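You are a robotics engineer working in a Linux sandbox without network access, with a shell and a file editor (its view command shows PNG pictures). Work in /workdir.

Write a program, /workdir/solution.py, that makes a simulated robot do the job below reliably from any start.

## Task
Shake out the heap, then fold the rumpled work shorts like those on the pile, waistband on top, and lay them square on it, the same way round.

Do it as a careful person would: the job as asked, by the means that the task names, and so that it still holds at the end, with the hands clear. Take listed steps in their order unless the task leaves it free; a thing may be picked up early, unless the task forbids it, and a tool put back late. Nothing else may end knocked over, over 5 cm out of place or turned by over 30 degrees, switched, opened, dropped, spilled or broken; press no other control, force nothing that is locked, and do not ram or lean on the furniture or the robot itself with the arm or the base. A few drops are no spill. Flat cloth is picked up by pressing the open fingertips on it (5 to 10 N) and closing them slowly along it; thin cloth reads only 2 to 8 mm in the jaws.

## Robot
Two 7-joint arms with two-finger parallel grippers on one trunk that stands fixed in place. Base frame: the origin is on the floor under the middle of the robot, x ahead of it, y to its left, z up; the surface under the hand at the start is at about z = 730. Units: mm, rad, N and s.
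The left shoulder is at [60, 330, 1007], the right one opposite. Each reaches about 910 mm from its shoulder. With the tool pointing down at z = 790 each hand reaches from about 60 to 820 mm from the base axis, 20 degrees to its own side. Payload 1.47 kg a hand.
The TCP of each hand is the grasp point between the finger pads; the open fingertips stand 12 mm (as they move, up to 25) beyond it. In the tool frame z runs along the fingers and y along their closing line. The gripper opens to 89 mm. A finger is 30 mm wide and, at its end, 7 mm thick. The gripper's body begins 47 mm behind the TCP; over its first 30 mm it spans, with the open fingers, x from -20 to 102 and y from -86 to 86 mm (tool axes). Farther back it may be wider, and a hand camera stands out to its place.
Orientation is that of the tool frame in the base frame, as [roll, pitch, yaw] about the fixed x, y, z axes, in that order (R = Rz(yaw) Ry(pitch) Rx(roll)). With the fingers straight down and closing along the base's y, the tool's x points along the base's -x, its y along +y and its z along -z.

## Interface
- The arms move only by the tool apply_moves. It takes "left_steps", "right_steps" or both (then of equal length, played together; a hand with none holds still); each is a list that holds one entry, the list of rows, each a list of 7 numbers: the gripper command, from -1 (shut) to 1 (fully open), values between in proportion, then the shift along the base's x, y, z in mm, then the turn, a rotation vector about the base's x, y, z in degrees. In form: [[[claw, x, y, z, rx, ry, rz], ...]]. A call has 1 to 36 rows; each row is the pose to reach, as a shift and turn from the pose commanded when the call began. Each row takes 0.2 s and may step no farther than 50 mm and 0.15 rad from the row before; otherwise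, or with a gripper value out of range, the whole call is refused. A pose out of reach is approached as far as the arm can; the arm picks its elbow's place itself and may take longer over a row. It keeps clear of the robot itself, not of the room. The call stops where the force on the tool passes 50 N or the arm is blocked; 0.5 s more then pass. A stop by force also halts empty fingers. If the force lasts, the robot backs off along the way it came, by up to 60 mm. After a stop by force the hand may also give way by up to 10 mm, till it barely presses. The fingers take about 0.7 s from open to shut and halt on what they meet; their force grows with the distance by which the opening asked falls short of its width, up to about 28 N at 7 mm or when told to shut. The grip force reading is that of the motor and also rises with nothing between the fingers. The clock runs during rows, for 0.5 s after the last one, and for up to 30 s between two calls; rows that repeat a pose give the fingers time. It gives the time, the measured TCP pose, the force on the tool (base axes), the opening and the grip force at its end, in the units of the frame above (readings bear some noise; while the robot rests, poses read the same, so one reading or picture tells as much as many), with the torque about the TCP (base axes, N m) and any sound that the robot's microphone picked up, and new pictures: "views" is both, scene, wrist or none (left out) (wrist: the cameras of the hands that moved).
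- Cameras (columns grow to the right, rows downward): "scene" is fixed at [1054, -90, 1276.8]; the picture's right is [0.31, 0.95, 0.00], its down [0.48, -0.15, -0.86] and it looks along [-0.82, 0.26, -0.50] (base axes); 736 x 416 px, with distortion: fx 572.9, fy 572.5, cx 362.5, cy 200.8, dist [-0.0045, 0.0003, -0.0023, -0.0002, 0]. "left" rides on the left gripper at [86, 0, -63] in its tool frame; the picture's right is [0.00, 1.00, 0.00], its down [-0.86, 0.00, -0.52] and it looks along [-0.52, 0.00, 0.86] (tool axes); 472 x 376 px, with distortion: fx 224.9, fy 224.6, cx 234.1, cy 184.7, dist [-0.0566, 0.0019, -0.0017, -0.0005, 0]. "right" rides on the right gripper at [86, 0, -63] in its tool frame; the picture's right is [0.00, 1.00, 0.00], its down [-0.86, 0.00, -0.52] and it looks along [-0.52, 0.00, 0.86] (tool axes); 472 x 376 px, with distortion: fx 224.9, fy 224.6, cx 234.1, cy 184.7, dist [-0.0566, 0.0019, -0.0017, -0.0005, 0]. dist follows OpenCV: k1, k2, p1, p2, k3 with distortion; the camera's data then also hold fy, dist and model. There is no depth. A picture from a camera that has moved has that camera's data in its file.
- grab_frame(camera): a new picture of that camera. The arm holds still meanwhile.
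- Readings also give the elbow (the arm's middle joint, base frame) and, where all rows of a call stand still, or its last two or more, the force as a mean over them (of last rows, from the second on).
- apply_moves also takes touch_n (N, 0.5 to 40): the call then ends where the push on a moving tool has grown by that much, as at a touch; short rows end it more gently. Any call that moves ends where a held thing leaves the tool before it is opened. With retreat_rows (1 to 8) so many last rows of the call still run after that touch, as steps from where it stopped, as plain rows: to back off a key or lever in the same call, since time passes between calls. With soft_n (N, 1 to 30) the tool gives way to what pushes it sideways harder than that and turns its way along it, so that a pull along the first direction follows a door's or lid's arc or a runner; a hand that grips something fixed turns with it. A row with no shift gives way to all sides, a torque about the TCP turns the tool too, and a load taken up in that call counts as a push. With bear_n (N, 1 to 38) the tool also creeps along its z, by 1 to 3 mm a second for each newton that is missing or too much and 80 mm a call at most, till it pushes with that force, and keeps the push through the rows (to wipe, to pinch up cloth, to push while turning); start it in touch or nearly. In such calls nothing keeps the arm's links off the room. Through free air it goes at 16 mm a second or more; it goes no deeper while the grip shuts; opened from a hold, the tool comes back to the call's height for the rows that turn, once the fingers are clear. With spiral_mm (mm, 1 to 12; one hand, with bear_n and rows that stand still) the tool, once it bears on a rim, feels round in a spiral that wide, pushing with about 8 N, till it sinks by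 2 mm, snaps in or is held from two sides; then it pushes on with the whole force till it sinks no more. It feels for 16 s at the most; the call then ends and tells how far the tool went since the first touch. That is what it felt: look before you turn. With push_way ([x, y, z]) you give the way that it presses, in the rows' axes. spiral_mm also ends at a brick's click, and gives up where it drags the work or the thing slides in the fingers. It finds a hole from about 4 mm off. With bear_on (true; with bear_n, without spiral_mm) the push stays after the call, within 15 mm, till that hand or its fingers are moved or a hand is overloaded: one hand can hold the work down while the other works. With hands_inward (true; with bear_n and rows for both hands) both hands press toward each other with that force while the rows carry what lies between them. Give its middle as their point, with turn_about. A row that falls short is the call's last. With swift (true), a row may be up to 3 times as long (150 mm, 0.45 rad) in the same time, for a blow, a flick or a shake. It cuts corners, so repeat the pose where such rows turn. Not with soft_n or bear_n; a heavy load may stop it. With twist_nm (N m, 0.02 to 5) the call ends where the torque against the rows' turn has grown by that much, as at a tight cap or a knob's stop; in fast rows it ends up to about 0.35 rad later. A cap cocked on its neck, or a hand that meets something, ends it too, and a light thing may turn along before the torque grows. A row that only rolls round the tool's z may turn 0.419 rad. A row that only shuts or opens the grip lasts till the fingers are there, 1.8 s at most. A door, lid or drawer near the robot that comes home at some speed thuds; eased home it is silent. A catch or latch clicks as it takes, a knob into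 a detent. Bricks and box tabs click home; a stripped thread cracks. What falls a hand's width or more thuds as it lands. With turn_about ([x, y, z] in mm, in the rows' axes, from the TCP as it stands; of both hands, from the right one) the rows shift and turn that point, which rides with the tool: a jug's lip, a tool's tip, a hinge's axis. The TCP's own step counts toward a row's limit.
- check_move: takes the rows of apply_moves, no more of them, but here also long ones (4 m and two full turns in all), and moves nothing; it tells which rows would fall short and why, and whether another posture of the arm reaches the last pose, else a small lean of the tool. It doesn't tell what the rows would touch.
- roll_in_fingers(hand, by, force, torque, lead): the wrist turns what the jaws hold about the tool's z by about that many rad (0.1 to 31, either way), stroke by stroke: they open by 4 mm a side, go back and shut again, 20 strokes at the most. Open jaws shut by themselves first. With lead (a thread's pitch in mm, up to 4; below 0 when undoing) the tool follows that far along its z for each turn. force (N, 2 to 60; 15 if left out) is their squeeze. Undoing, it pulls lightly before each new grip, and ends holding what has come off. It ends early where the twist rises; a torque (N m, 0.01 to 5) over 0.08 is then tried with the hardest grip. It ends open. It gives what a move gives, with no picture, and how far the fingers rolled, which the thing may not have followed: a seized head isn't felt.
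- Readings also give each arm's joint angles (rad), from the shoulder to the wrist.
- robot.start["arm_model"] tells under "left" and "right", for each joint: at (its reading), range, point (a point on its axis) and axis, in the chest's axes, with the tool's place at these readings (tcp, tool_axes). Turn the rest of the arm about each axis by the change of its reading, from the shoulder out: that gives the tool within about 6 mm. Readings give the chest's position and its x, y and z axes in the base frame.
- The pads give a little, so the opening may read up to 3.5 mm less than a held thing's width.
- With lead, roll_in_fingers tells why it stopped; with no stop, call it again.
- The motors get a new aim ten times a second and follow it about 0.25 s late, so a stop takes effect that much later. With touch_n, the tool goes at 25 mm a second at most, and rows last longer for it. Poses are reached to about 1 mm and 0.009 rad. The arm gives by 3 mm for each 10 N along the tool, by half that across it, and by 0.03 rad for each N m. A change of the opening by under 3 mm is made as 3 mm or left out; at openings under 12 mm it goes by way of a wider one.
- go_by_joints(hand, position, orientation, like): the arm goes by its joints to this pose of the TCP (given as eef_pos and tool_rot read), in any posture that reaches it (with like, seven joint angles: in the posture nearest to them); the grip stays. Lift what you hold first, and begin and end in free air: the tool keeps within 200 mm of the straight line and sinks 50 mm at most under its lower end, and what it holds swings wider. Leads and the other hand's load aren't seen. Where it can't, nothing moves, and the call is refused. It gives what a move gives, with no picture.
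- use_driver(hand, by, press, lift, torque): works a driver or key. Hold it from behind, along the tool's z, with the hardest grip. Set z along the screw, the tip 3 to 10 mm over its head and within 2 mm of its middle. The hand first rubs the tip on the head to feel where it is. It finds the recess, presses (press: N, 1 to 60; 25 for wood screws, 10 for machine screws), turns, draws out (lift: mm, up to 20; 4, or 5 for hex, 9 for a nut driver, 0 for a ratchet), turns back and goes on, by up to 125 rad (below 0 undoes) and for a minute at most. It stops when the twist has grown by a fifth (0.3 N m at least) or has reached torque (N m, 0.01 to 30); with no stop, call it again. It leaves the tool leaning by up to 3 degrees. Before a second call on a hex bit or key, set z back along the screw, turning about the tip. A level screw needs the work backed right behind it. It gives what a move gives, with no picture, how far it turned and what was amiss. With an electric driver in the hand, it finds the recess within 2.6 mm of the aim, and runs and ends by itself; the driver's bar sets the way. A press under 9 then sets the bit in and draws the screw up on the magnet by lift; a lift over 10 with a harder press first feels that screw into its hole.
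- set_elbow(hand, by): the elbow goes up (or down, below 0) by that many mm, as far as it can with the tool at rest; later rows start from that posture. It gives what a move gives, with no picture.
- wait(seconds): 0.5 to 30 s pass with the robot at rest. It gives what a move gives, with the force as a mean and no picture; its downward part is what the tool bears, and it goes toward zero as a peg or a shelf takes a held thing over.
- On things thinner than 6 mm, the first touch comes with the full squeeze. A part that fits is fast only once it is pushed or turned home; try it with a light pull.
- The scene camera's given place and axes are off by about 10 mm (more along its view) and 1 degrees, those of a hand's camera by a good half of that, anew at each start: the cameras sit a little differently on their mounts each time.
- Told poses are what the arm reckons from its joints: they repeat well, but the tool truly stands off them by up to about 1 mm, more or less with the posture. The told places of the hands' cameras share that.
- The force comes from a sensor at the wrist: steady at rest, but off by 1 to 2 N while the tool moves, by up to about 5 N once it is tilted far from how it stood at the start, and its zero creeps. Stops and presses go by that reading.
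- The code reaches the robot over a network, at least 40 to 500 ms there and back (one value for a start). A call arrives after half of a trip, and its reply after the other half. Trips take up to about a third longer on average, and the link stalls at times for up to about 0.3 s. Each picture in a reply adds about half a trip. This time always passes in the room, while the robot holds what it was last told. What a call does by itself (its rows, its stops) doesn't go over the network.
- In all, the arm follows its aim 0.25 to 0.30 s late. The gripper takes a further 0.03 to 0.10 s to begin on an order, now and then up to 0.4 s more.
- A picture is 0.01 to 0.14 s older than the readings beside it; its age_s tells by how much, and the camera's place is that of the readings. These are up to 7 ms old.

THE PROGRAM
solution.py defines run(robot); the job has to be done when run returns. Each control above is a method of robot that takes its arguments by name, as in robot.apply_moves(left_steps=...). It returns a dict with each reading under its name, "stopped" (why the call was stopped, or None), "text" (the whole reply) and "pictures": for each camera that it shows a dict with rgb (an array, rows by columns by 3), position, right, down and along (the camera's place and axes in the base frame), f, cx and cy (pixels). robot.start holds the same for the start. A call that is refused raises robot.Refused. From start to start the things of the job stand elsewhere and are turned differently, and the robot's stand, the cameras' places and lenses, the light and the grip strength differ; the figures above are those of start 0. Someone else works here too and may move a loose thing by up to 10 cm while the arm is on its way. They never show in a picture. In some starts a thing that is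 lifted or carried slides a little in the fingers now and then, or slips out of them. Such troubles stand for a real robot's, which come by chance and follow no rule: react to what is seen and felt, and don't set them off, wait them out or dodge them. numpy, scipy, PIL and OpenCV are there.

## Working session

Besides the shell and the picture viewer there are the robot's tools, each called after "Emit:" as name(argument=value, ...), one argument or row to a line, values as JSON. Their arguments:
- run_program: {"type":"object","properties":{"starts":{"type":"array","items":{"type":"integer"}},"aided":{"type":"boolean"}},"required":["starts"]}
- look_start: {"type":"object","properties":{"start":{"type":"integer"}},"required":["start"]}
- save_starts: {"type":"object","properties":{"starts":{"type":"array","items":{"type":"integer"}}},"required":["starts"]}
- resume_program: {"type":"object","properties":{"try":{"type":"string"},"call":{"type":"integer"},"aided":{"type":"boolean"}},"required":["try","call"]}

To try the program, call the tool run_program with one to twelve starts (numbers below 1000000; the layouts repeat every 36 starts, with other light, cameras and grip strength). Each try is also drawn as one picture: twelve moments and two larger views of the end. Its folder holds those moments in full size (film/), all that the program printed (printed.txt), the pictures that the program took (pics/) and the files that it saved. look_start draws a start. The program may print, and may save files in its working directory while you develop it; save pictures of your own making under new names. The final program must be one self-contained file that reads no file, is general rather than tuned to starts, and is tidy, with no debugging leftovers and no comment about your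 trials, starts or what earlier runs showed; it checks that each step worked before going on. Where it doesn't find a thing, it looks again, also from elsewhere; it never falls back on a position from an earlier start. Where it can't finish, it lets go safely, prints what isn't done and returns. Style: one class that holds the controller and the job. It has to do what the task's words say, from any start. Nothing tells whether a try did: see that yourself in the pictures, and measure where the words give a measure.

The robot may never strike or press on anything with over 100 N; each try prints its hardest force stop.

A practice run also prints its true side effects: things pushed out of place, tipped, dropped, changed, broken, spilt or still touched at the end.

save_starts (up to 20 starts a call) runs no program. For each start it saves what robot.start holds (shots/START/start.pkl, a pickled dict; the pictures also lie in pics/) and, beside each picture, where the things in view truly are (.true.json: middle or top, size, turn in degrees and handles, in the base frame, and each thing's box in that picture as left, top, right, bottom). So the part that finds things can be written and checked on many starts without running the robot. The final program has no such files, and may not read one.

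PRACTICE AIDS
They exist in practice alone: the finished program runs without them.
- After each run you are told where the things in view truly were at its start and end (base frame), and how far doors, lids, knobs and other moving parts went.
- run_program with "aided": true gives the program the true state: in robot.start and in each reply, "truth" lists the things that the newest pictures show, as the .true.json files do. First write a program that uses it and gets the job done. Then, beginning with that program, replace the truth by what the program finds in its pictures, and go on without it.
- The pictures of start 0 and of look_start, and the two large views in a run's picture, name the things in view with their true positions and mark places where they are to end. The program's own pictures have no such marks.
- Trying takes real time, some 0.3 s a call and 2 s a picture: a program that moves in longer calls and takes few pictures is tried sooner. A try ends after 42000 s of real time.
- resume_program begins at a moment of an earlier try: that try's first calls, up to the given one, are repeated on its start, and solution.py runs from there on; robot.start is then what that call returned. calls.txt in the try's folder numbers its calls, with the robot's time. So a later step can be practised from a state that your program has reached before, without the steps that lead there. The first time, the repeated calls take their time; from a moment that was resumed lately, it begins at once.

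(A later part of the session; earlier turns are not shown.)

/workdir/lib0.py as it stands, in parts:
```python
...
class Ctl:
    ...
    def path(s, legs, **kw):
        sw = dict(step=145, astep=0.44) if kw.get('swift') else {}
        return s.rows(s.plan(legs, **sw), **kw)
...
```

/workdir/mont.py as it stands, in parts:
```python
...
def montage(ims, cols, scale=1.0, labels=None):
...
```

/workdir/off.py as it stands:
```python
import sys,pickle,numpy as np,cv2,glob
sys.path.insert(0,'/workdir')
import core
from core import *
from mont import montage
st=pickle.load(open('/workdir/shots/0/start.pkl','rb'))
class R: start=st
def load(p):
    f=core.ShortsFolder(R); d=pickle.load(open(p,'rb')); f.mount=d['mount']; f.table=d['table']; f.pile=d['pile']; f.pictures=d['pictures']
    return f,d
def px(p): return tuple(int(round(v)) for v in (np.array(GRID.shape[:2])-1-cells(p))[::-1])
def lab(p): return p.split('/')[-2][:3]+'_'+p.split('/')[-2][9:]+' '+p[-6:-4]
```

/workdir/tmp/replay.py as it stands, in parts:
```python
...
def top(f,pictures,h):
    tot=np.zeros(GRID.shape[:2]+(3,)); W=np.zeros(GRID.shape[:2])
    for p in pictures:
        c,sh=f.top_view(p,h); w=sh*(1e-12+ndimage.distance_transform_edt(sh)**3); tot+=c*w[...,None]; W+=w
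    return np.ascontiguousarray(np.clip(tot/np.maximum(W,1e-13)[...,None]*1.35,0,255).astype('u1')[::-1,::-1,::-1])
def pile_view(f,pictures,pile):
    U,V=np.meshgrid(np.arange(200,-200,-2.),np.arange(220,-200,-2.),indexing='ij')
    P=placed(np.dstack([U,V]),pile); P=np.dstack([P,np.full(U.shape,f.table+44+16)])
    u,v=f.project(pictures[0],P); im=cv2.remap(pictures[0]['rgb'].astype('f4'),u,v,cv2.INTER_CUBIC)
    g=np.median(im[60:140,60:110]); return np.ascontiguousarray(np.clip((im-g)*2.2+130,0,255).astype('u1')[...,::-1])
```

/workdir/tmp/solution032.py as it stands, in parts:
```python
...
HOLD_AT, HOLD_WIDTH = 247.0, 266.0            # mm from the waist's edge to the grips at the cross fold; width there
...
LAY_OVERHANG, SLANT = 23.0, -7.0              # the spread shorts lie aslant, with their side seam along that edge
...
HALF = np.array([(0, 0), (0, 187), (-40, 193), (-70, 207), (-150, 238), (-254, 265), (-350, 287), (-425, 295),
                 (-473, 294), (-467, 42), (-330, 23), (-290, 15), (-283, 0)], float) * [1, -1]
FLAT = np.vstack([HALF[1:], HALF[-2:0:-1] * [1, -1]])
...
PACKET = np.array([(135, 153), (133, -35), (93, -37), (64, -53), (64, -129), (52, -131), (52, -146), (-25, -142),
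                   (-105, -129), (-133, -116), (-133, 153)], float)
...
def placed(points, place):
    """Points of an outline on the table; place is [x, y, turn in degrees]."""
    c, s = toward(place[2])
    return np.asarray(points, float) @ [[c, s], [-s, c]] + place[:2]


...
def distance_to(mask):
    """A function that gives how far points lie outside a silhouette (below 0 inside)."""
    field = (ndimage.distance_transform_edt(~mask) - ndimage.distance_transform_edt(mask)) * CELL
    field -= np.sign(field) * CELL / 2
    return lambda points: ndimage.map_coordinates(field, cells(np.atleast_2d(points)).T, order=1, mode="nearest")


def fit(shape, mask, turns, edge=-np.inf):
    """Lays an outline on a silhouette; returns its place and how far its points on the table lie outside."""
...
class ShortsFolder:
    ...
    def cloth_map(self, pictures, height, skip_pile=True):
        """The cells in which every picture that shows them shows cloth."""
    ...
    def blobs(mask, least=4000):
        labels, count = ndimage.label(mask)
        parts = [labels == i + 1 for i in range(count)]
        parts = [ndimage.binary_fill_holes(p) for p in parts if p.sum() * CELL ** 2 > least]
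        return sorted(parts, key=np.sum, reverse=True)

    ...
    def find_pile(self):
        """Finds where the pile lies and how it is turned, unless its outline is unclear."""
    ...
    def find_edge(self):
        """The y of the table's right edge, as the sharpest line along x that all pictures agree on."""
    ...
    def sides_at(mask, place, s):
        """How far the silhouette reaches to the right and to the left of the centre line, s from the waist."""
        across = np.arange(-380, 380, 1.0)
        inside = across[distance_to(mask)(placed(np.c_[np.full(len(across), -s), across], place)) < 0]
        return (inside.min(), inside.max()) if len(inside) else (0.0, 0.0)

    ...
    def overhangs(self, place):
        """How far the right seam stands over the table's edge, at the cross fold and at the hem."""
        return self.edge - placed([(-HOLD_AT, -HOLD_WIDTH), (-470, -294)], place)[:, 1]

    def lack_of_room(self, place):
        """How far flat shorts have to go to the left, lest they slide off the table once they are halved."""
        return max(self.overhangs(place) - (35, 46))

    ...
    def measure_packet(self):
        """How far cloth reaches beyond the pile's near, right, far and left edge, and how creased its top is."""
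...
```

View /workdir/tmp/a.png

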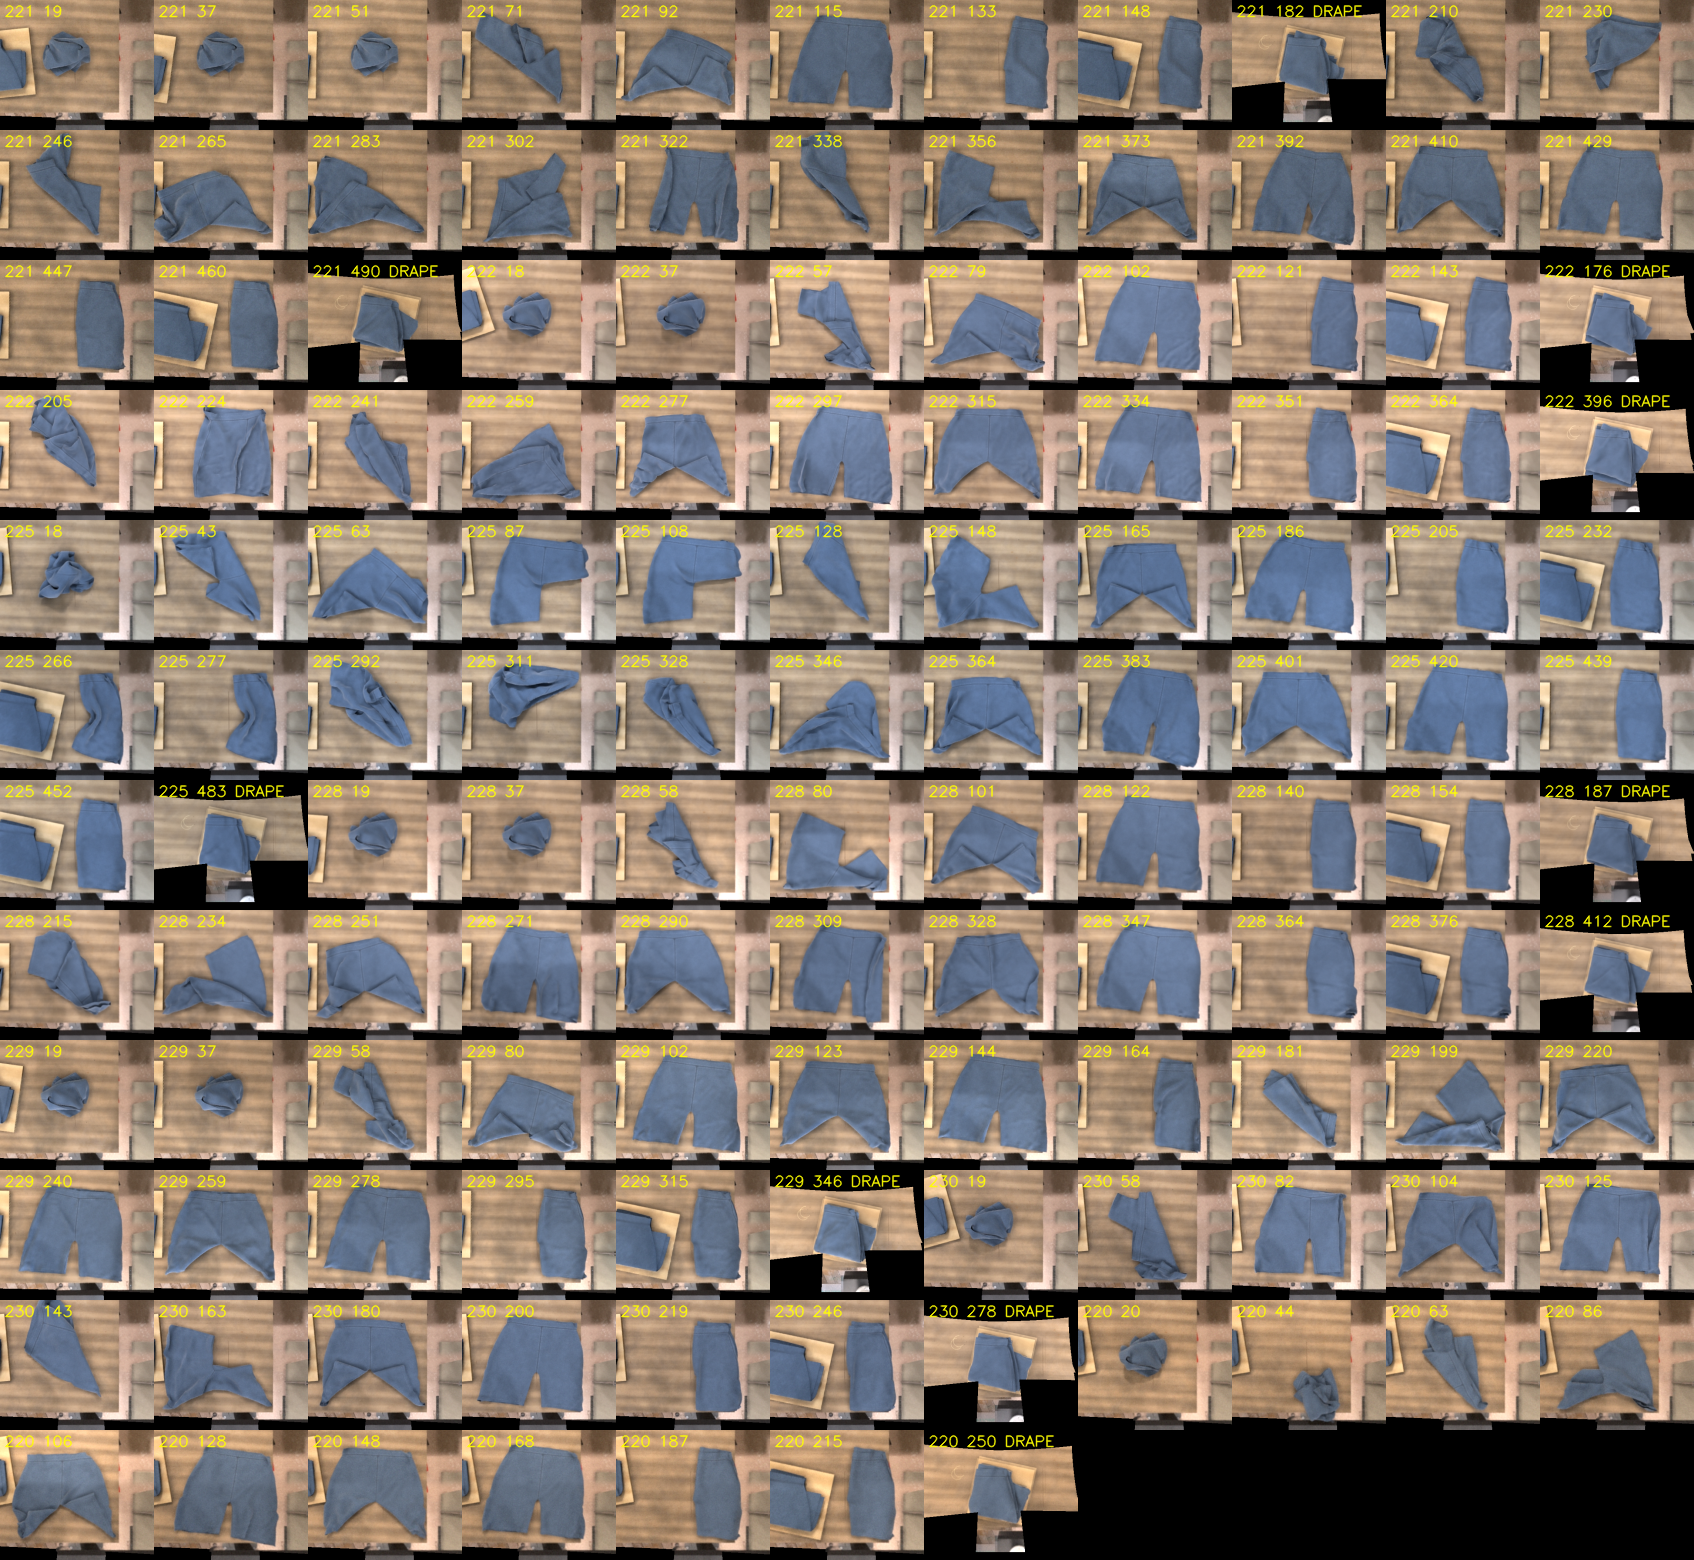

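```bash
cd /workdir && cat > tmp/why.py <<'E'
import sys; sys.path[:0]=['/workdir','/workdir/tmp']
from replay import *
from multiprocessing import Pool
ALL=pickle.load(open('tmp/all032.pkl','rb'))
def lane(k):
    f=core.ShortsFolder(R); f.mount,ev=ALL[k]; out=[]; S=[]; D=[]
    for i,(kind,P) in enumerate(ev):
        if kind=='pile':
            it=iter(P*3); f.look=lambda **kw:{'left':next(it)}
            if i>1 and ev[i-1][0]=='pile' and ev[i-2][0]=='survey' and P[0]['n']-ev[i-1][1][0]['n']>22:
                b,c=f.measure_packet(); out.append('%d %d DRAPE beyond %s creases %.3f'%(k,P[0]['n'],b.round(),c)); D.append((k,P,f.pile.copy()))
            else:
                if i+1<len(ev) and ev[i+1][0]=='survey' and f.pile_shape is not PACKET and ev[i-1][0]=='pile':
                    f.pile_shape=PACKET
                keep=f.pile
                try: f.find_pile()
                except Exception as e: pass
            continue
        f.pictures=P
        if f.edge is None: f.edge=f.find_edge()
        parts=f.blobs(f.cloth_map(P,f.table+6),12000)
        if not parts: continue
        mask=parts[0]; S.append((k,P[0]['n'],mask,f.pile.copy(),f.edge))
        if mask.sum()*4>165000:
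            place,m=fit(FLAT,mask,[SLANT],f.edge)
            if np.percentile(abs(m),90)<30:
                r,l=f.sides_at(mask,place,150)
                out.append('%d %d flat p90 %.0f max %.0f w%.0f corner %.0f lack %.0f turn %.1f'%(k,P[0]['n'],np.percentile(abs(m),90),abs(m).max(),l-r,distance_to(mask)(placed([-473,294],place))[0],f.lack_of_room(place),place[2]))
        elif mask.sum()*4>85000:
            place,m=fit(HALF,mask,[SLANT],f.edge)
            if np.percentile(abs(m),90)<30 and abs(place[2]-SLANT)<15:
                out.append('%d %d   half p90 %.0f max %.0f sides %s over %s turn %.1f'%(k,P[0]['n'],np.percentile(abs(m),90),abs(m).max(),np.array(f.sides_at(mask,place,HOLD_AT)),f.overhangs(place).round(),place[2]))
    return out,S,D
if __name__=='__main__':
    res=Pool(6).map(lane,range(220,232))
    for out,_,_ in res:
        last=None
        for l in out:
            if not ('half' in l and last and 'half' in last): print(l)
            last=l
    pickle.dump(([s for r in res for s in r[1]],[d for r in res for d in r[2]]),open('tmp/s032.pkl','wb'))
E
time python tmp/why.py 2>&1 | tail -90
```

```text
220 128 flat p90 10 max 16 w455 corner 14 lack 6 turn -9.1
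220 168 flat p90 7 max 21 w463 corner 10 lack 1 turn -5.9
220 187   half p90 4 max 10 sides [-253.   -2.] over [39. 39.] turn -7.1
220 250 DRAPE beyond [8. 3. 3. 8.] creases 0.012
221 115 flat p90 5 max 14 w472 corner 1 lack -5 turn -5.1
221 133   half p90 5 max 12 sides [-230.    0.] over [52. 36.] turn -11.3
221 182 DRAPE beyond [19. 46. 23. -7.] creases 0.014
221 392 flat p90 11 max 36 w444 corner 4 lack 8 turn -8.2
221 429 flat p90 7 max 13 w477 corner 1 lack -6 turn -6.0
221 447   half p90 7 max 11 sides [-263.   -4.] over [24. 25.] turn -6.8
221 490 DRAPE beyond [ 2. 27.  0.  4.] creases 0.022
222 102 flat p90 4 max 8 w476 corner -3 lack -4 turn -6.4
222 121   half p90 5 max 9 sides [-248.   -1.] over [43. 24.] turn -11.8
222 176 DRAPE beyond [20. 48. 13. -7.] creases 0.015
222 297 flat p90 17 max 22 w453 corner 22 lack -10 turn -7.2
222 334 flat p90 6 max 16 w469 corner 9 lack -11 turn -7.3
222 351   half p90 6 max 14 sides [-263.    1.] over [23. 18.] turn -8.5
222 396 DRAPE beyond [18. 14. 17. -1.] creases 0.020
223 539 flat p90 11 max 21 w457 corner 5 lack 1 turn -9.7
224 89 flat p90 4 max 6 w471 corner 1 lack -3 turn -6.9
224 109   half p90 6 max 9 sides [-249.   -2.] over [35. 36.] turn -6.8
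224 159 DRAPE beyond [-1. 17.  8. 11.] creases 0.010
225 186 flat p90 5 max 23 w471 corner 4 lack -27 turn -9.0
225 205   half p90 7 max 20 sides [-271.   -1.] over [ -4. -19.] turn -11.0
225 383 flat p90 23 max 36 w441 corner 37 lack 8 turn -9.3
225 420 flat p90 5 max 11 w469 corner 2 lack -3 turn -6.8
225 439   half p90 5 max 13 sides [-255.   -2.] over [25. 22.] turn -7.9
225 483 DRAPE beyond [10.  7.  7.  8.] creases 0.016
226 472 flat p90 27 max 55 w436 corner 11 lack -13 turn -7.3
226 509 flat p90 4 max 14 w474 corner -1 lack -5 turn -6.7
226 526   half p90 6 max 13 sides [-237.   -1.] over [45. 34.] turn -9.9
226 576 DRAPE beyond [15. 27.  6. -8.] creases 0.011
227 115 flat p90 7 max 11 w474 corner 7 lack -1 turn -6.1
227 133   half p90 5 max 9 sides [-233.   -3.] over [48. 32.] turn -11.3
227 187 DRAPE beyond [17. 20.  5. -3.] creases 0.009
228 122 flat p90 4 max 6 w466 corner -1 lack 0 turn -5.7
228 140   half p90 5 max 8 sides [-246.   -3.] over [38. 40.] turn -6.8
228 187 DRAPE beyond [14. 28.  3. -2.] creases 0.012
228 271 flat p90 18 max 48 w440 corner 37 lack -14 turn -8.1
228 309 flat p90 12 max 30 w415 corner 26 lack 10 turn -7.5
228 347 flat p90 8 max 14 w482 corner 17 lack -9 turn -7.0
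228 364   half p90 6 max 11 sides [-260.    0.] over [19. 15.] turn -8.1
228 412 DRAPE beyond [-3. 24. -3.  3.] creases 0.016
229 102 flat p90 4 max 8 w464 corner 1 lack -3 turn -7.1
229 144 flat p90 4 max 10 w468 corner -1 lack -13 turn -8.1
229 164   half p90 6 max 10 sides [-254.   -5.] over [25. 23.] turn -7.8
229 240 flat p90 7 max 16 w463 corner 3 lack 1 turn -6.0
229 278 flat p90 6 max 16 w471 corner 0 lack -4 turn -7.0
229 295   half p90 6 max 14 sides [-256.    2.] over [29. 35.] turn -5.7
229 346 DRAPE beyond [7. 5. 1. 6.] creases 0.022
230 82 flat p90 17 max 28 w422 corner 13 lack 7 turn -3.5
230 125 flat p90 16 max 30 w464 corner 1 lack 11 turn -2.8
230 200 flat p90 4 max 8 w472 corner 1 lack -8 turn -6.1
230 219   half p90 8 max 15 sides [-250.   -7.] over [31. 43.] turn -4.1
230 278 DRAPE beyond [ 2. 12. 10.  9.] creases 0.011
231 137 flat p90 6 max 10 w476 corner 12 lack -3 turn -5.9
231 157   half p90 8 max 13 sides [-258.   -1.] over [26. 25.] turn -7.3
231 213 DRAPE beyond [ 3. 27. 24.  3.] creases 0.013
231 298 flat p90 4 max 10 w472 corner -2 lack -8 turn -6.9
231 317   half p90 4 max 6 sides [-261.    0.] over [23. 21.] turn -7.6
231 361 DRAPE beyond [16. 31.  2.  6.] creases 0.017
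231 474 flat p90 7 max 11 w467 corner 5 lack -21 turn -8.3
231 492   half p90 6 max 19 sides [-255.  -13.] over [20. 26.] turn -5.8
231 544 DRAPE beyond [10. -9.  4. 31.] creases 0.028
real	1m17.707s
user	2m3.243s
sys	0m20.937s
```

```bash
cd /workdir && python - <<'E'
import sys; sys.path[:0]=['/workdir','/workdir/tmp']
from replay import *
ALL=pickle.load(open('tmp/all032.pkl','rb')); S,D=pickle.load(open('tmp/s032.pkl','rb'))
want=[(221,182),(222,176),(226,576),(227,187),(228,187),(231,213),(231,361),(231,544),(222,396),(224,159)]
a=[];b=[];labs=[]
for k,P,pile in D:
    if (k,P[0]['n']) not in want: continue
    f=core.ShortsFolder(R); f.mount,ev=ALL[k]
    im=pile_view(f,P,pile); cv2.polylines(im,[np.round((np.array([220,200])-PACKET[:,::-1])/2).astype(int)],True,(0,255,255),1)
    sv=[e[1] for e in ev if e[0]=='survey' and e[1][0]['n']<P[0]['n']][-1]
    h=top(f,sv,736)[120:410,410:580].astype(float); g=np.median(h[100:200,50:100]); h=np.clip((h-g)*2+130,0,255).astype('u1')
    im=cv2.resize(im,None,fx=1.45,fy=1.45,interpolation=cv2.INTER_CUBIC)[:290]
    a.append(np.hstack([h,im])); labs.append('%d %d'%(k,P[0]['n']))
cv2.imwrite('tmp/a.png',montage(a,3,1.15,labs))
E
```

```text
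(no output)
```

View /workdir/tmp/a.png

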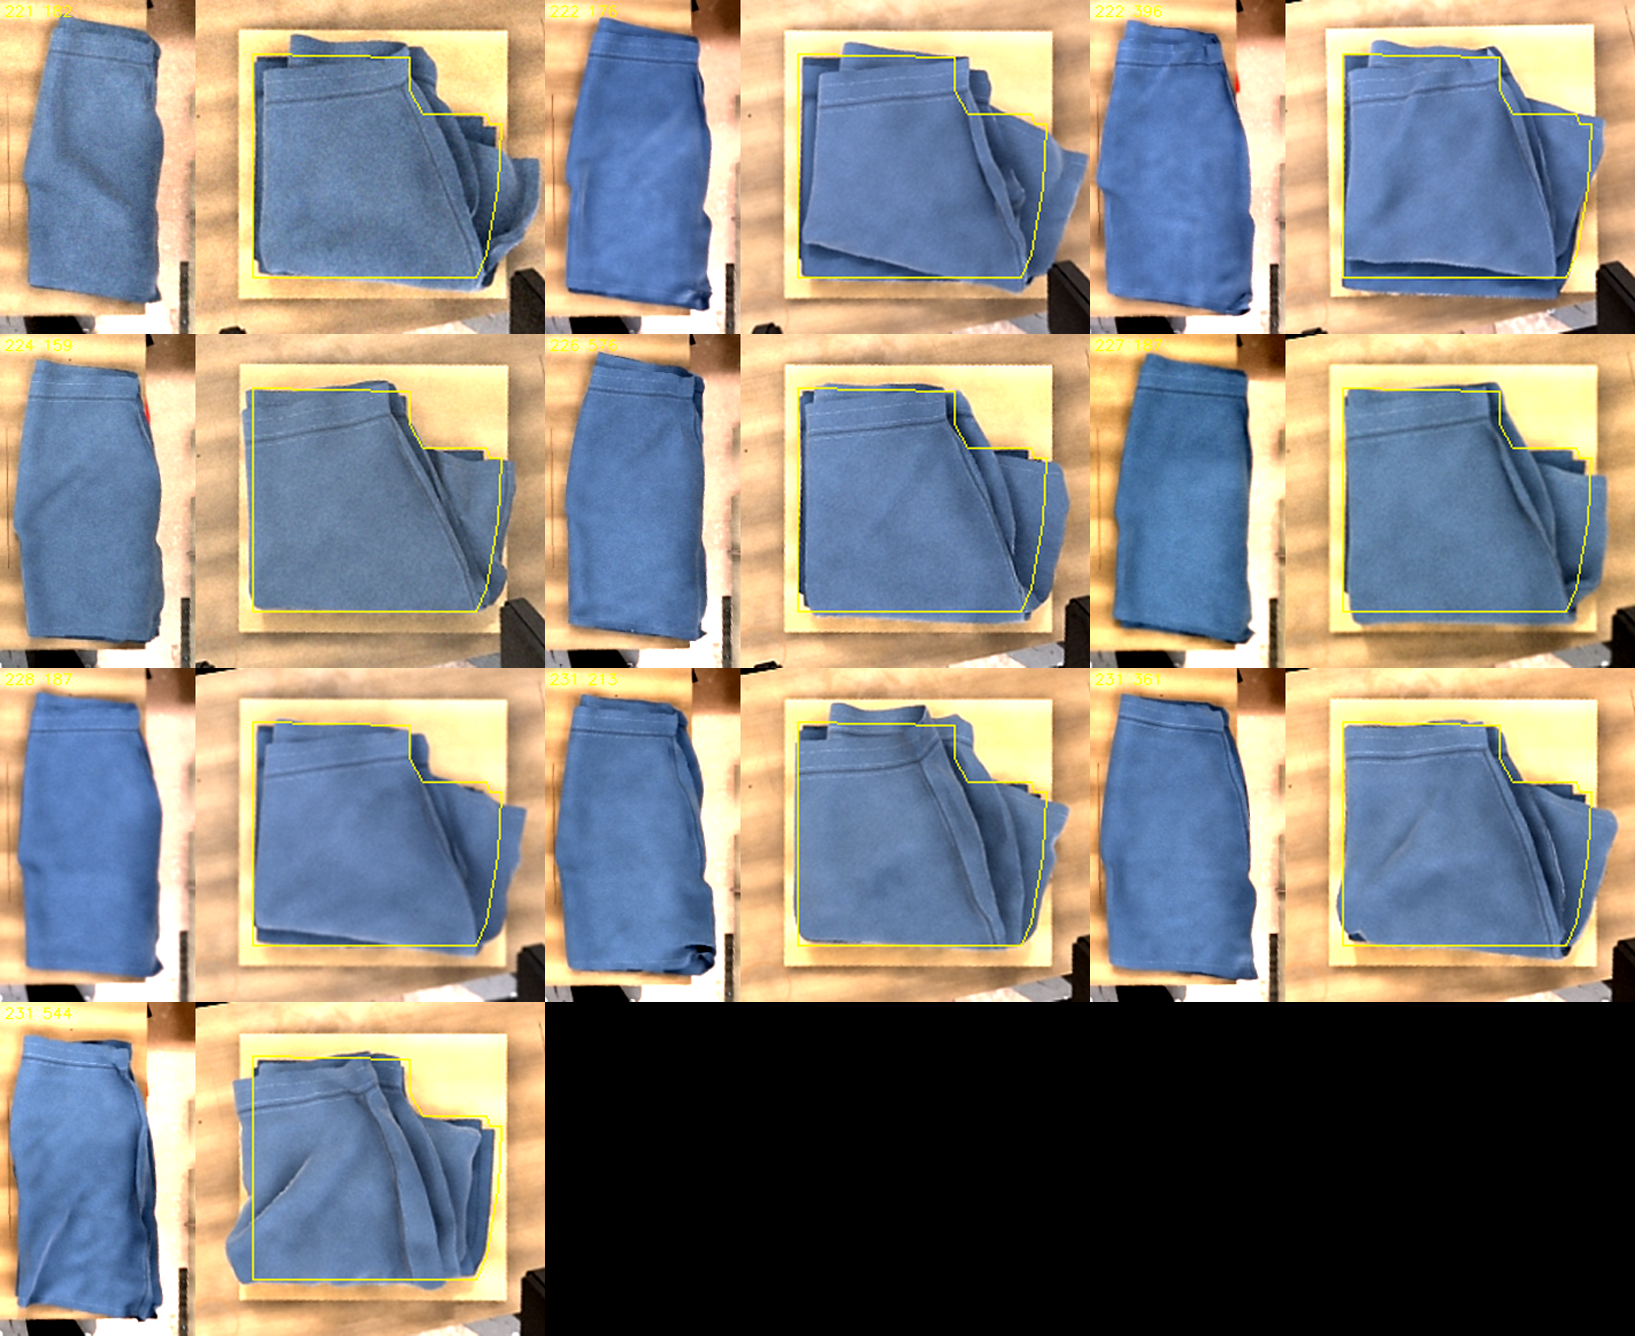

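```bash
cd /workdir && wc -l core.py && cat final.sh && cat core.py | sed -n 1,420p
```

```text
1209 core.py
{ cat core.py; printf '\n\ndef run(robot):\n    ShortsFolder(robot).work()\n'; } > solution.py; python3 -m py_compile solution.py; date
"""Shakes out a heap of shorts, folds them like those on the pile and lays them on it."""
import cv2
import numpy as np
from scipy import ndimage
from scipy.optimize import least_squares
from scipy.spatial.transform import Rotation

HANDS = ("left", "right")
SIDES = (("left", 1), ("right", -1))
CRAMPED = {"left": 240.0, "right": 340.0}     # least mm from shoulder to wrist; nearer, the elbow swings out
DOWN = np.diag([1.0, -1.0, -1.0])
CELL = 2.0                                    # mm per cell of the map of the table
MAP_X, MAP_Y = np.arange(140, 1020, CELL), np.arange(-260, 1000, CELL)
GRID = np.stack(np.meshgrid(MAP_X, MAP_Y, indexing="ij"), -1)
OPEN, SHUT = 1.0, -1.0
TABLE_NEAR = 225.0
BOARD_HALF, BOARD_TOP, PILE_TOP = 180.0, 12.0, 44.0
HOLD_AT, HOLD_WIDTH = 247.0, 266.0            # mm from the waist's edge to the grips at the cross fold; width there
OVERHANG = 27.0                               # mm that the side seams must stand over the table's edge there
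LAY_OVERHANG, SLANT = 23.0, -7.0              # the spread shorts lie aslant, with their side seam along that edge
NEAR_SPOT = np.array([450.0, 425.0, -12.0])   # where both hands reach the pile
INSET = 26.0                                  # mm from the centre fold to the left hand's grip
TAB_WAY, TAB_SHORT = 157.0, -6.0              # the hem corner's pinch: its direction, and mm that it is laid short
SLACK = 50.0                                  # mm that the seam between the hands sags by while the leg is turned over
SKEW = 0.5                                    # degrees by which the cross fold is off square, so that the hems show
ROUNDS, PATIENCE = 50, 1400.0                 # most steps, and most seconds, to spend on spreading the shorts
REFOLD = 300.0                                # seconds of that which must be left to fold them anew
# Outlines in mm. HALF and FLAT: x from the waist's edge (0) to the hems, y from the centre line.
HALF = np.array([(0, 0), (0, 187), (-40, 193), (-70, 207), (-150, 238), (-254, 265), (-350, 287), (-425, 295),
                 (-473, 294), (-467, 42), (-330, 23), (-290, 15), (-283, 0)], float) * [1, -1]
FLAT = np.vstack([HALF[1:], HALF[-2:0:-1] * [1, -1]])
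# PACKET: from the middle of folded shorts, x toward the waistband and y toward the centre fold.
PACKET = np.array([(135, 153), (133, -35), (93, -37), (64, -53), (64, -129), (52, -131), (52, -146), (-25, -142),
                   (-105, -129), (-133, -116), (-133, 153)], float)


class Unfinished(Exception):
    """The job can't be finished."""


class Slipped(Exception):
    """The cloth has left a hand that carried it."""


def unit(v):
    v = np.asarray(v, float)
    return v / max(np.linalg.norm(v), 1e-9)


def heading(v):
    return float(np.degrees(np.arctan2(v[1], v[0])))


def toward(angle):
    return np.array([np.cos(np.radians(angle)), np.sin(np.radians(angle))])


def wrap(angle, period=360.0):
    return (angle + period / 2) % period - period / 2


def cells(points):
    """Row and column in the map of points on the table."""
    return (np.asarray(points, float)[..., :2] - GRID[0, 0]) / CELL


def fill(polygon):
    mask = np.zeros(GRID.shape[:2], np.uint8)
    cv2.fillPoly(mask, [np.round(cells(polygon)[:, ::-1] * 16).astype(np.int32)], 1, shift=4)
    return mask > 0


def outline(mask):
    rims = cv2.findContours(mask.astype(np.uint8), cv2.RETR_EXTERNAL, cv2.CHAIN_APPROX_NONE)[0]
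    return max(rims, key=len)[:, 0, ::-1] * CELL + GRID[0, 0]


def placed(points, place):
    """Points of an outline on the table; place is [x, y, turn in degrees]."""
    c, s = toward(place[2])
    return np.asarray(points, float) @ [[c, s], [-s, c]] + place[:2]


def spaced(polygon, step):
    polygon = np.vstack([polygon, polygon[:1]])
    way = np.r_[0, np.cumsum(np.linalg.norm(np.diff(polygon, axis=0), axis=1))]
    return np.column_stack([np.interp(np.arange(0, way[-1], step), way, c) for c in polygon.T])


def distance_to(mask):
    """A function that gives how far points lie outside a silhouette (below 0 inside)."""
    field = (ndimage.distance_transform_edt(~mask) - ndimage.distance_transform_edt(mask)) * CELL
    field -= np.sign(field) * CELL / 2
    return lambda points: ndimage.map_coordinates(field, cells(np.atleast_2d(points)).T, order=1, mode="nearest")


def fit(shape, mask, turns, edge=-np.inf):
    """Lays an outline on a silhouette; returns its place and how far its points on the table lie outside."""
    points, distance, middle = spaced(shape, 10), distance_to(mask), GRID[mask].mean(0)
    tries = []
    for turn in turns:
        place = np.r_[middle - placed(points.mean(0), [0, 0, turn]), turn]
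        for _ in range(3):
            kept = points[placed(points, place)[:, 1] > edge + 12]
            result = least_squares(lambda p: distance(placed(kept, p)), place,
                                   loss="cauchy", f_scale=5, x_scale=[1, 1, 0.25])
            place = result.x
        tries.append(result)
    best = min(tries, key=lambda result: result.cost)
    return best.x, best.fun


def smooth_rim(mask, step=4.0):
    """Evenly spaced points counter-clockwise round a silhouette."""
    rim = ndimage.gaussian_filter1d(outline(mask), 1.5, axis=0, mode="wrap")
    if cv2.contourArea(rim.astype(np.float32), True) < 0:
        rim = rim[::-1]
    return spaced(rim, step)


def bends(rim, reach=7):
    """How sharply a rim turns at each point (degrees, convex above 0), and the way out there."""
    before, after = rim - np.roll(rim, reach, 0), np.roll(rim, -reach, 0) - rim
    first = np.degrees(np.arctan2(before[:, 1], before[:, 0]))
    turn = wrap(np.degrees(np.arctan2(after[:, 1], after[:, 0])) - first)
    return turn, toward(first + turn / 2 - 90).T


def way_through(mask, a, b):
    """The length of the shortest way between two points that stays in a silhouette, with one bend at the most."""
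    distance = distance_to(mask)
    via = np.vstack([a, smooth_rim(mask, 10)])
    parts = np.linspace(0, 1, 30)[:, None, None]
    ways = np.concatenate([end + (via - end) * parts for end in (a, b)])
    outside = distance(ways.reshape(-1, 2)).reshape(-1, len(via)).max(0)
    lengths = np.linalg.norm(via - a, axis=1) + np.linalg.norm(via - b, axis=1)
    return lengths[np.argmin(lengths + 10 * np.maximum(outside, 8))]


class ShortsFolder:
    def __init__(self, robot):
        self.robot = robot
        self.reading = robot.start
        self.model = robot.start["arm_model"]
        self.shoulder = {h: np.add(self.model[h]["point"][0], robot.start["chest position"]) for h in HANDS}
        self.table = 730.0
        self.edge = None
        self.mount = {h: np.zeros(6) for h in HANDS}
        self.pose = {h: np.r_[self.measured(h), OPEN] for h in HANDS}
        self.pile = None
        self.pile_shape = PACKET
        self.home = None
        self.pictures = []
        self.holding = set()
        self.released = []
        self.held_twice = []
        self.history = []

    # ---- Motion. A pose is [x, y, z, yaw, lean x, lean y, grip], its angles in degrees. ----

    @staticmethod
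    def rotation(pose):
        lean = Rotation.from_rotvec([-pose[5], pose[4], 0], degrees=True).inv()
        return (lean * Rotation.from_euler("z", pose[3], degrees=True)).as_matrix() @ DOWN

    def measured(self, hand):
        place = np.array(self.reading[hand + "_eef_pos"], float)
        axes = Rotation.from_euler("xyz", self.reading[hand + "_tool_rot"]).as_matrix()
        lean = unit(axes[:2, 2]) * np.degrees(np.arccos(np.clip(-axes[2, 2], -1, 1)))
        upright = self.rotation(np.r_[place, 0, lean]).T @ axes
        roll = np.degrees(self.reading[hand + "_joint angles"][6]) * (1 if hand == "left" else -1)
        guess = heading(place - self.shoulder[hand]) + roll
        return np.r_[place, guess + wrap(-heading(upright[:, 0]) - guess), lean]

    def wrist_of(self, hand, pose):
        along = self.rotation(pose)[:, 2]
        out = unit(np.r_[(pose[:3] - self.shoulder[hand])[:2], 0])
        return pose[:3] - 247 * along - 76 * unit(np.cross(np.cross(out, [0, 0, 1]), along))

    def stretch_of(self, hand, pose):
        return np.linalg.norm(self.wrist_of(hand, pose) - self.shoulder[hand])

    def clearance(self, poses):
        """The least gap between the two arms, each taken as a chain of balls."""
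        balls = []
        for hand, pose in poses.items():
            shoulder, wrist, axes = self.shoulder[hand], self.wrist_of(hand, pose), self.rotation(pose)
            span, way = min(np.linalg.norm(wrist - shoulder), 648), unit(wrist - shoulder)
            ahead = (298 ** 2 - 351 ** 2 + span ** 2) / (2 * span)
            elbow = shoulder + ahead * way + np.sqrt(298 ** 2 - ahead ** 2) * unit([0, 0, 1] - way[2] * way)
            chain = np.vstack([np.linspace(a, b, 6) for a, b in (
                (shoulder, elbow), (elbow, wrist), (pose[:3] - 247 * axes[:, 2], pose[:3] - 120 * axes[:, 2]))])
            hand_balls = pose[:3] + np.array([(0, 45, -65), (0, -45, -65), (100, 0, -75)]) @ axes.T
            balls.append((np.vstack([chain, hand_balls]), np.r_[np.full(len(chain), 50), 38, 38, 38]))
        (a, size_a), (b, size_b) = balls
        return (np.linalg.norm(a[:, None] - b, axis=2) - size_a[:, None] - size_b).min()

    def at(self, hand, place, yaw=None, grip=None, way=None):
        """A pose that leans (along way, else along the arm) no more than the arm needs to reach it with ease."""
        now = self.pose[hand]
        pose = np.r_[place, now[3] if yaw is None else yaw, 0, 0, now[6] if grip is None else grip]
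        out = unit((pose[:3] - self.shoulder[hand])[:2]) if way is None else way
        options = []
        for lean in np.arange(-30, 1, 2.0) if self.stretch_of(hand, pose) < CRAMPED[hand] else np.arange(0, 92, 2.0):
            pose[4:6] = lean * out
            span = self.stretch_of(hand, pose)
            options.append((max(span - 615, 0) + max(CRAMPED[hand] - span, 0) + 0.3 * abs(lean), lean))
        pose[4:6] = min(options)[1] * out
        return pose

    def play(self, rows, **options):
        """Plays rows {hand: pose} in one call. Returns False if the call was stopped."""
        steps = {}
        for hand in rows[0]:
            start, back = self.pose[hand], self.rotation(self.pose[hand]).T
            steps[hand + "_steps"] = [[
                [float(np.clip(pose[6], -1, 1)), *(pose[:3] - start[:3]).tolist(),
                 *Rotation.from_matrix(self.rotation(pose) @ back).as_rotvec(degrees=True).tolist()]
                for pose in (row[hand] for row in rows)]]
        self.reading = self.robot.apply_moves(**steps, **options)
        stopped, text = self.reading["stopped"], self.reading["text"]
        for hand, pose in rows[-1].items():
            self.pose[hand], real = pose.copy(), self.measured(hand)
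            if stopped or "out of reach" in text or "bear_n" in options or np.linalg.norm(real[:3] - pose[:3]) > 8:
                self.pose[hand][:6] = real
        if "right" in rows[0] and self.reading["right_elbow"][1] < -440:
            self.reading = dict(self.robot.set_elbow(hand="right", by=300), pictures=self.reading.get("pictures"))
        self.holding = {h for h in self.holding if self.pose[h][6] == SHUT}
        lost = {h for h in self.holding if not self.holds(h) or f"({h} hand): the held thing left" in text}
        if lost:
            self.holding -= lost
            raise Slipped
        return not stopped

    def move(self, *legs, step=48.0, views="none", **options):
        """Goes through legs {hand: pose, "rows": least number of rows} on straight lines."""
        turn = 25.0 if options.get("swift") else 8.0
        now, rows = {h: self.pose[h] for h in HANDS if any(h in leg for leg in legs)}, []
        for leg in legs:
            change = {h: leg.get(h, now[h]) - now[h] for h in now}
            count = max(max(np.linalg.norm(d[:3]) / step, (abs(d[3]) + np.linalg.norm(d[4:6])) / turn)
                        for d in change.values())
            count = max(int(np.ceil(count - 1e-6)), leg.get("rows", 1))
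            rows += [{h: now[h] + change[h] * (i + 1) / count for h in now} for i in range(count - 1)]
            now = {h: leg.get(h, now[h]) for h in now}
            rows.append(now)
        if len(rows) <= 36:
            return self.play(rows, views=views, **options)
        return self.play(rows[:36], views="none", **options) and self.move(*rows[36:], step=step, views=views, **options)

    def shifted(self, hand, by=(0, 0, 0), grip=None):
        pose = self.pose[hand].copy()
        pose[:3] += by
        if grip is not None:
            pose[6] = grip
        return pose

    def rest_pose(self, hand):
        return self.at(hand, [480, 480, 1100] if hand == "left" else [480, -260, 1050], 0, OPEN)

    def straighten(self, hand):
        """Brings the elbow into the upright plane of the arm."""
        pose = self.pose[hand]
        side = 1 if hand == "left" else -1
        bearing = heading(pose[:3] - self.shoulder[hand])
        like = list(self.reading[hand + "_joint angles"])
        if abs(like[2]) < 0.35:
            return
        like[0], like[2], like[4] = -side * np.radians(bearing), 0.0, 0.0
        like[6] = side * np.radians(pose[3] - bearing)
        try:
            self.reading = self.robot.go_by_joints(
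                hand=hand, position=pose[:3].tolist(), like=[float(q) for q in like],
                orientation=Rotation.from_matrix(self.rotation(pose)).as_euler("xyz").tolist())
        except self.robot.Refused:
            return
        self.pose[hand][:6] = self.measured(hand)

    def rest(self):
        self.move({h: self.rest_pose(h) for h in HANDS})
        for hand in HANDS:
            self.straighten(hand)

    # ---- Cameras ----

    def eye(self, place, yaw=0.0, lean=(25, 0)):
        """The pose that puts the hand's camera at this place."""
        pose = np.r_[place, yaw, lean, OPEN]
        pose[:3] -= self.rotation(pose) @ [86, 0, -63]
        return pose

    def look(self, **poses):
        self.move(poses, {"rows": 2}, views="wrist")
        pictures = self.reading.get("pictures") or {}
        return {h: dict(pictures[h] if h in pictures else self.robot.grab_frame(camera=h)["pictures"][h], hand=h)
                for h in poses}

    def frame(self, picture, mount=None):
        """The camera's true place and axes."""
        mount = self.mount[picture["hand"]] if mount is None else mount
        axes = np.column_stack([picture["right"], picture["down"], picture["along"]])
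        return picture["position"] + axes @ mount[:3], axes @ Rotation.from_rotvec(mount[3:] / 1000).as_matrix()

    def project(self, picture, points):
        place, axes = self.frame(picture)
        local = (points - place) @ axes
        x, y = np.moveaxis(local[..., :2] / np.maximum(local[..., 2:], 1), -1, 0)
        k1, k2, p1, p2, k3 = picture["dist"]
        r2 = np.minimum(x * x + y * y, 4)
        gain = 1 + r2 * (k1 + r2 * (k2 + r2 * k3))
        u = picture["f"] * (x * gain + 2 * p1 * x * y + p2 * (r2 + 2 * x * x)) + picture["cx"]
        v = picture["fy"] * (y * gain + p1 * (r2 + 2 * y * y) + 2 * p2 * x * y) + picture["cy"]
        return u.astype(np.float32), v.astype(np.float32)

    @staticmethod
    def clear_of_fingers(picture):
        height, width = picture["rgb"].shape[:2]
        mask = np.zeros((height, width), np.uint8)
        mask[2:int(0.53 * height), 2:-2] = 255
        mask[2:int(0.86 * height), int(0.39 * width):int(0.61 * width)] = 255
        return mask

    def calibrate(self, pictures):
        """Finds how a camera sits on its mount from features seen in several of its pictures.

        Returns the places of those features."""
        sift, found = cv2.SIFT_create(contrastThreshold=0.008), []
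        for pic in pictures:
            grey = cv2.createCLAHE(2.0, (4, 4)).apply(cv2.cvtColor(pic["rgb"], cv2.COLOR_RGB2GRAY))
            keys, marks = sift.detectAndCompute(grey, self.clear_of_fingers(pic))
            if len(keys) < 2:
                return np.zeros((0, 3))
            lens = np.array([[pic["f"], 0, pic["cx"]], [0, pic["fy"], pic["cy"]], [0, 0, 1]])
            flat = cv2.undistortPoints(np.array([[k.pt] for k in keys]), lens, np.array(pic["dist"], float))
            found.append((np.c_[flat[:, 0], np.ones(len(keys))], marks))
        pairs = np.array([(i, j, *found[i][0][a.queryIdx], *found[j][0][a.trainIdx])
                          for i in range(len(found)) for j in range(i)
                          for a, b in cv2.BFMatcher().knnMatch(found[i][1], found[j][1], k=2)
                          if a.distance < 0.8 * b.distance])
        if len(pairs) < 20:
            return np.zeros((0, 3))

        def cross(mount, pairs):
            places, axes = map(np.array, zip(*(self.frame(pic, mount) for pic in pictures)))
            i, j = pairs[:, :2].astype(int).T
            a, b = np.einsum("nij,nj->ni", axes[i], pairs[:, 2:5]), np.einsum("nij,nj->ni", axes[j], pairs[:, 5:])
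            normal, base = np.cross(a, b), places[j] - places[i]
            size = (normal ** 2).sum(1) + 1e-12
            far_a, far_b = ((np.cross(base, d) * normal).sum(1) / size for d in (b, a))
            miss = (base * normal).sum(1) / np.sqrt(size) / np.hypot(far_a, far_b) * pictures[0]["f"]
            return miss, places[i] + a * far_a[:, None], np.minimum(far_a, far_b)

        mount = np.zeros(6)
        for limit in (12, 3, 1.2):
            miss, points, far = cross(mount, pairs)
            good = (abs(miss) < limit) & (far > 150) & (points[:, 2] > -100)
            mount = least_squares(lambda m: np.r_[cross(m, pairs[good])[0], m / 20], mount,
                                  loss="cauchy", f_scale=limit / 3).x
        self.mount[pictures[0]["hand"]] = mount
        return cross(mount, pairs[good])[1]

    def top_view(self, picture, height):
        """The picture's colours on a level plane over the map, and where it shows them."""
        u, v = self.project(picture, np.dstack([GRID, np.full(GRID.shape[:2], height)]))
        colour = cv2.remap(picture["rgb"].astype(np.float32), u, v, cv2.INTER_LINEAR)
        return colour, cv2.remap(self.clear_of_fingers(picture), u, v, cv2.INTER_NEAREST) > 0

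    @staticmethod
    def blueness(colour):
        return np.log((colour[..., 2] + 6) / (colour[..., 0] + 6))

    def cloth_map(self, pictures, height, skip_pile=True):
        """The cells in which every picture that shows them shows cloth."""
        least = np.full(GRID.shape[:2], np.inf)
        for pic in pictures:
            colour, shown = self.top_view(pic, height)
            if skip_pile:
                place = self.frame(pic)[0]
                rim = placed(PACKET, self.pile)
                shadow = np.vstack([place[:2] + (rim - place[:2]) * (place[2] - height) / (place[2] - z)
                                    for z in (self.table + 10, self.table + 48)])
                hull = cv2.convexHull(shadow.astype(np.float32))[:, 0]
                shown &= ~ndimage.binary_dilation(fill(hull), iterations=3)
            value = self.blueness(cv2.GaussianBlur(colour, (0, 0), 0.8)) - self.blue_level(pic)
            least = np.where(shown, np.minimum(least, value), least)
        return ndimage.binary_opening(np.isfinite(least) & (least > 0), iterations=2)

    def blue_level(self, picture):
        """The blueness that parts the cloth from the wood in this picture."""
        colour, shown = self.top_view(picture, self.table)
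        values = self.blueness(colour)[shown & (GRID[..., 0] > 240) & (GRID[..., 1] > -60)]
        wood, cloth = np.percentile(values, [10, 99])
        for _ in range(3):
            middle = (wood + cloth) / 2
            wood, cloth = np.median(values[values <= middle]), np.median(values[values >= middle])
        return wood + max(0.6 * (cloth - wood), 0.4)

    @staticmethod
    def blobs(mask, least=4000):
        labels, count = ndimage.label(mask)
        parts = [labels == i + 1 for i in range(count)]
        parts = [ndimage.binary_fill_holes(p) for p in parts if p.sum() * CELL ** 2 > least]
        return sorted(parts, key=np.sum, reverse=True)

    def get_bearings(self):
        """Calibrates both hand cameras and finds the table's height and the pile."""
        self.move({h: self.at(h, [self.pose[h][0], 400 if h == "left" else -180, 1080]) for h in HANDS})
        self.rest()
        views = [self.look(left=self.eye(*a), right=self.eye(*b)) for a, b in (
            (([560, 620, 1180], 0, (25, 0)), ([560, -20, 1180], 20, (18, 15))),
            (([540, 640, 1100], 60, (20, 5)), ([540, -20, 1100], 80, (10, 25))),
            (([620, 440, 1150], -60, (10, -10)), ([580, -20, 1130], -30, (12, 5))),
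            (([700, 520, 1100], 0, (0, 5)), ([680, -80, 1100], 20, (-5, 20))),
            (([580, 380, 1200], -10, (35, 5)), ([580, -150, 1150], 30, (25, 30))))]
        points = np.vstack([self.calibrate([v[h] for v in views]) for h in HANDS])
        near = points[(points[:, 0] > 260) & (points[:, 1] > -50) & (abs(points[:, 2] - self.table) < 25), 2]
        if len(near) >= 5:
            likeliest = max(near, key=lambda z: (abs(near - z) < 3).sum())
            self.table = float(np.median(near[abs(near - likeliest) < 4]))
        self.rest()
```

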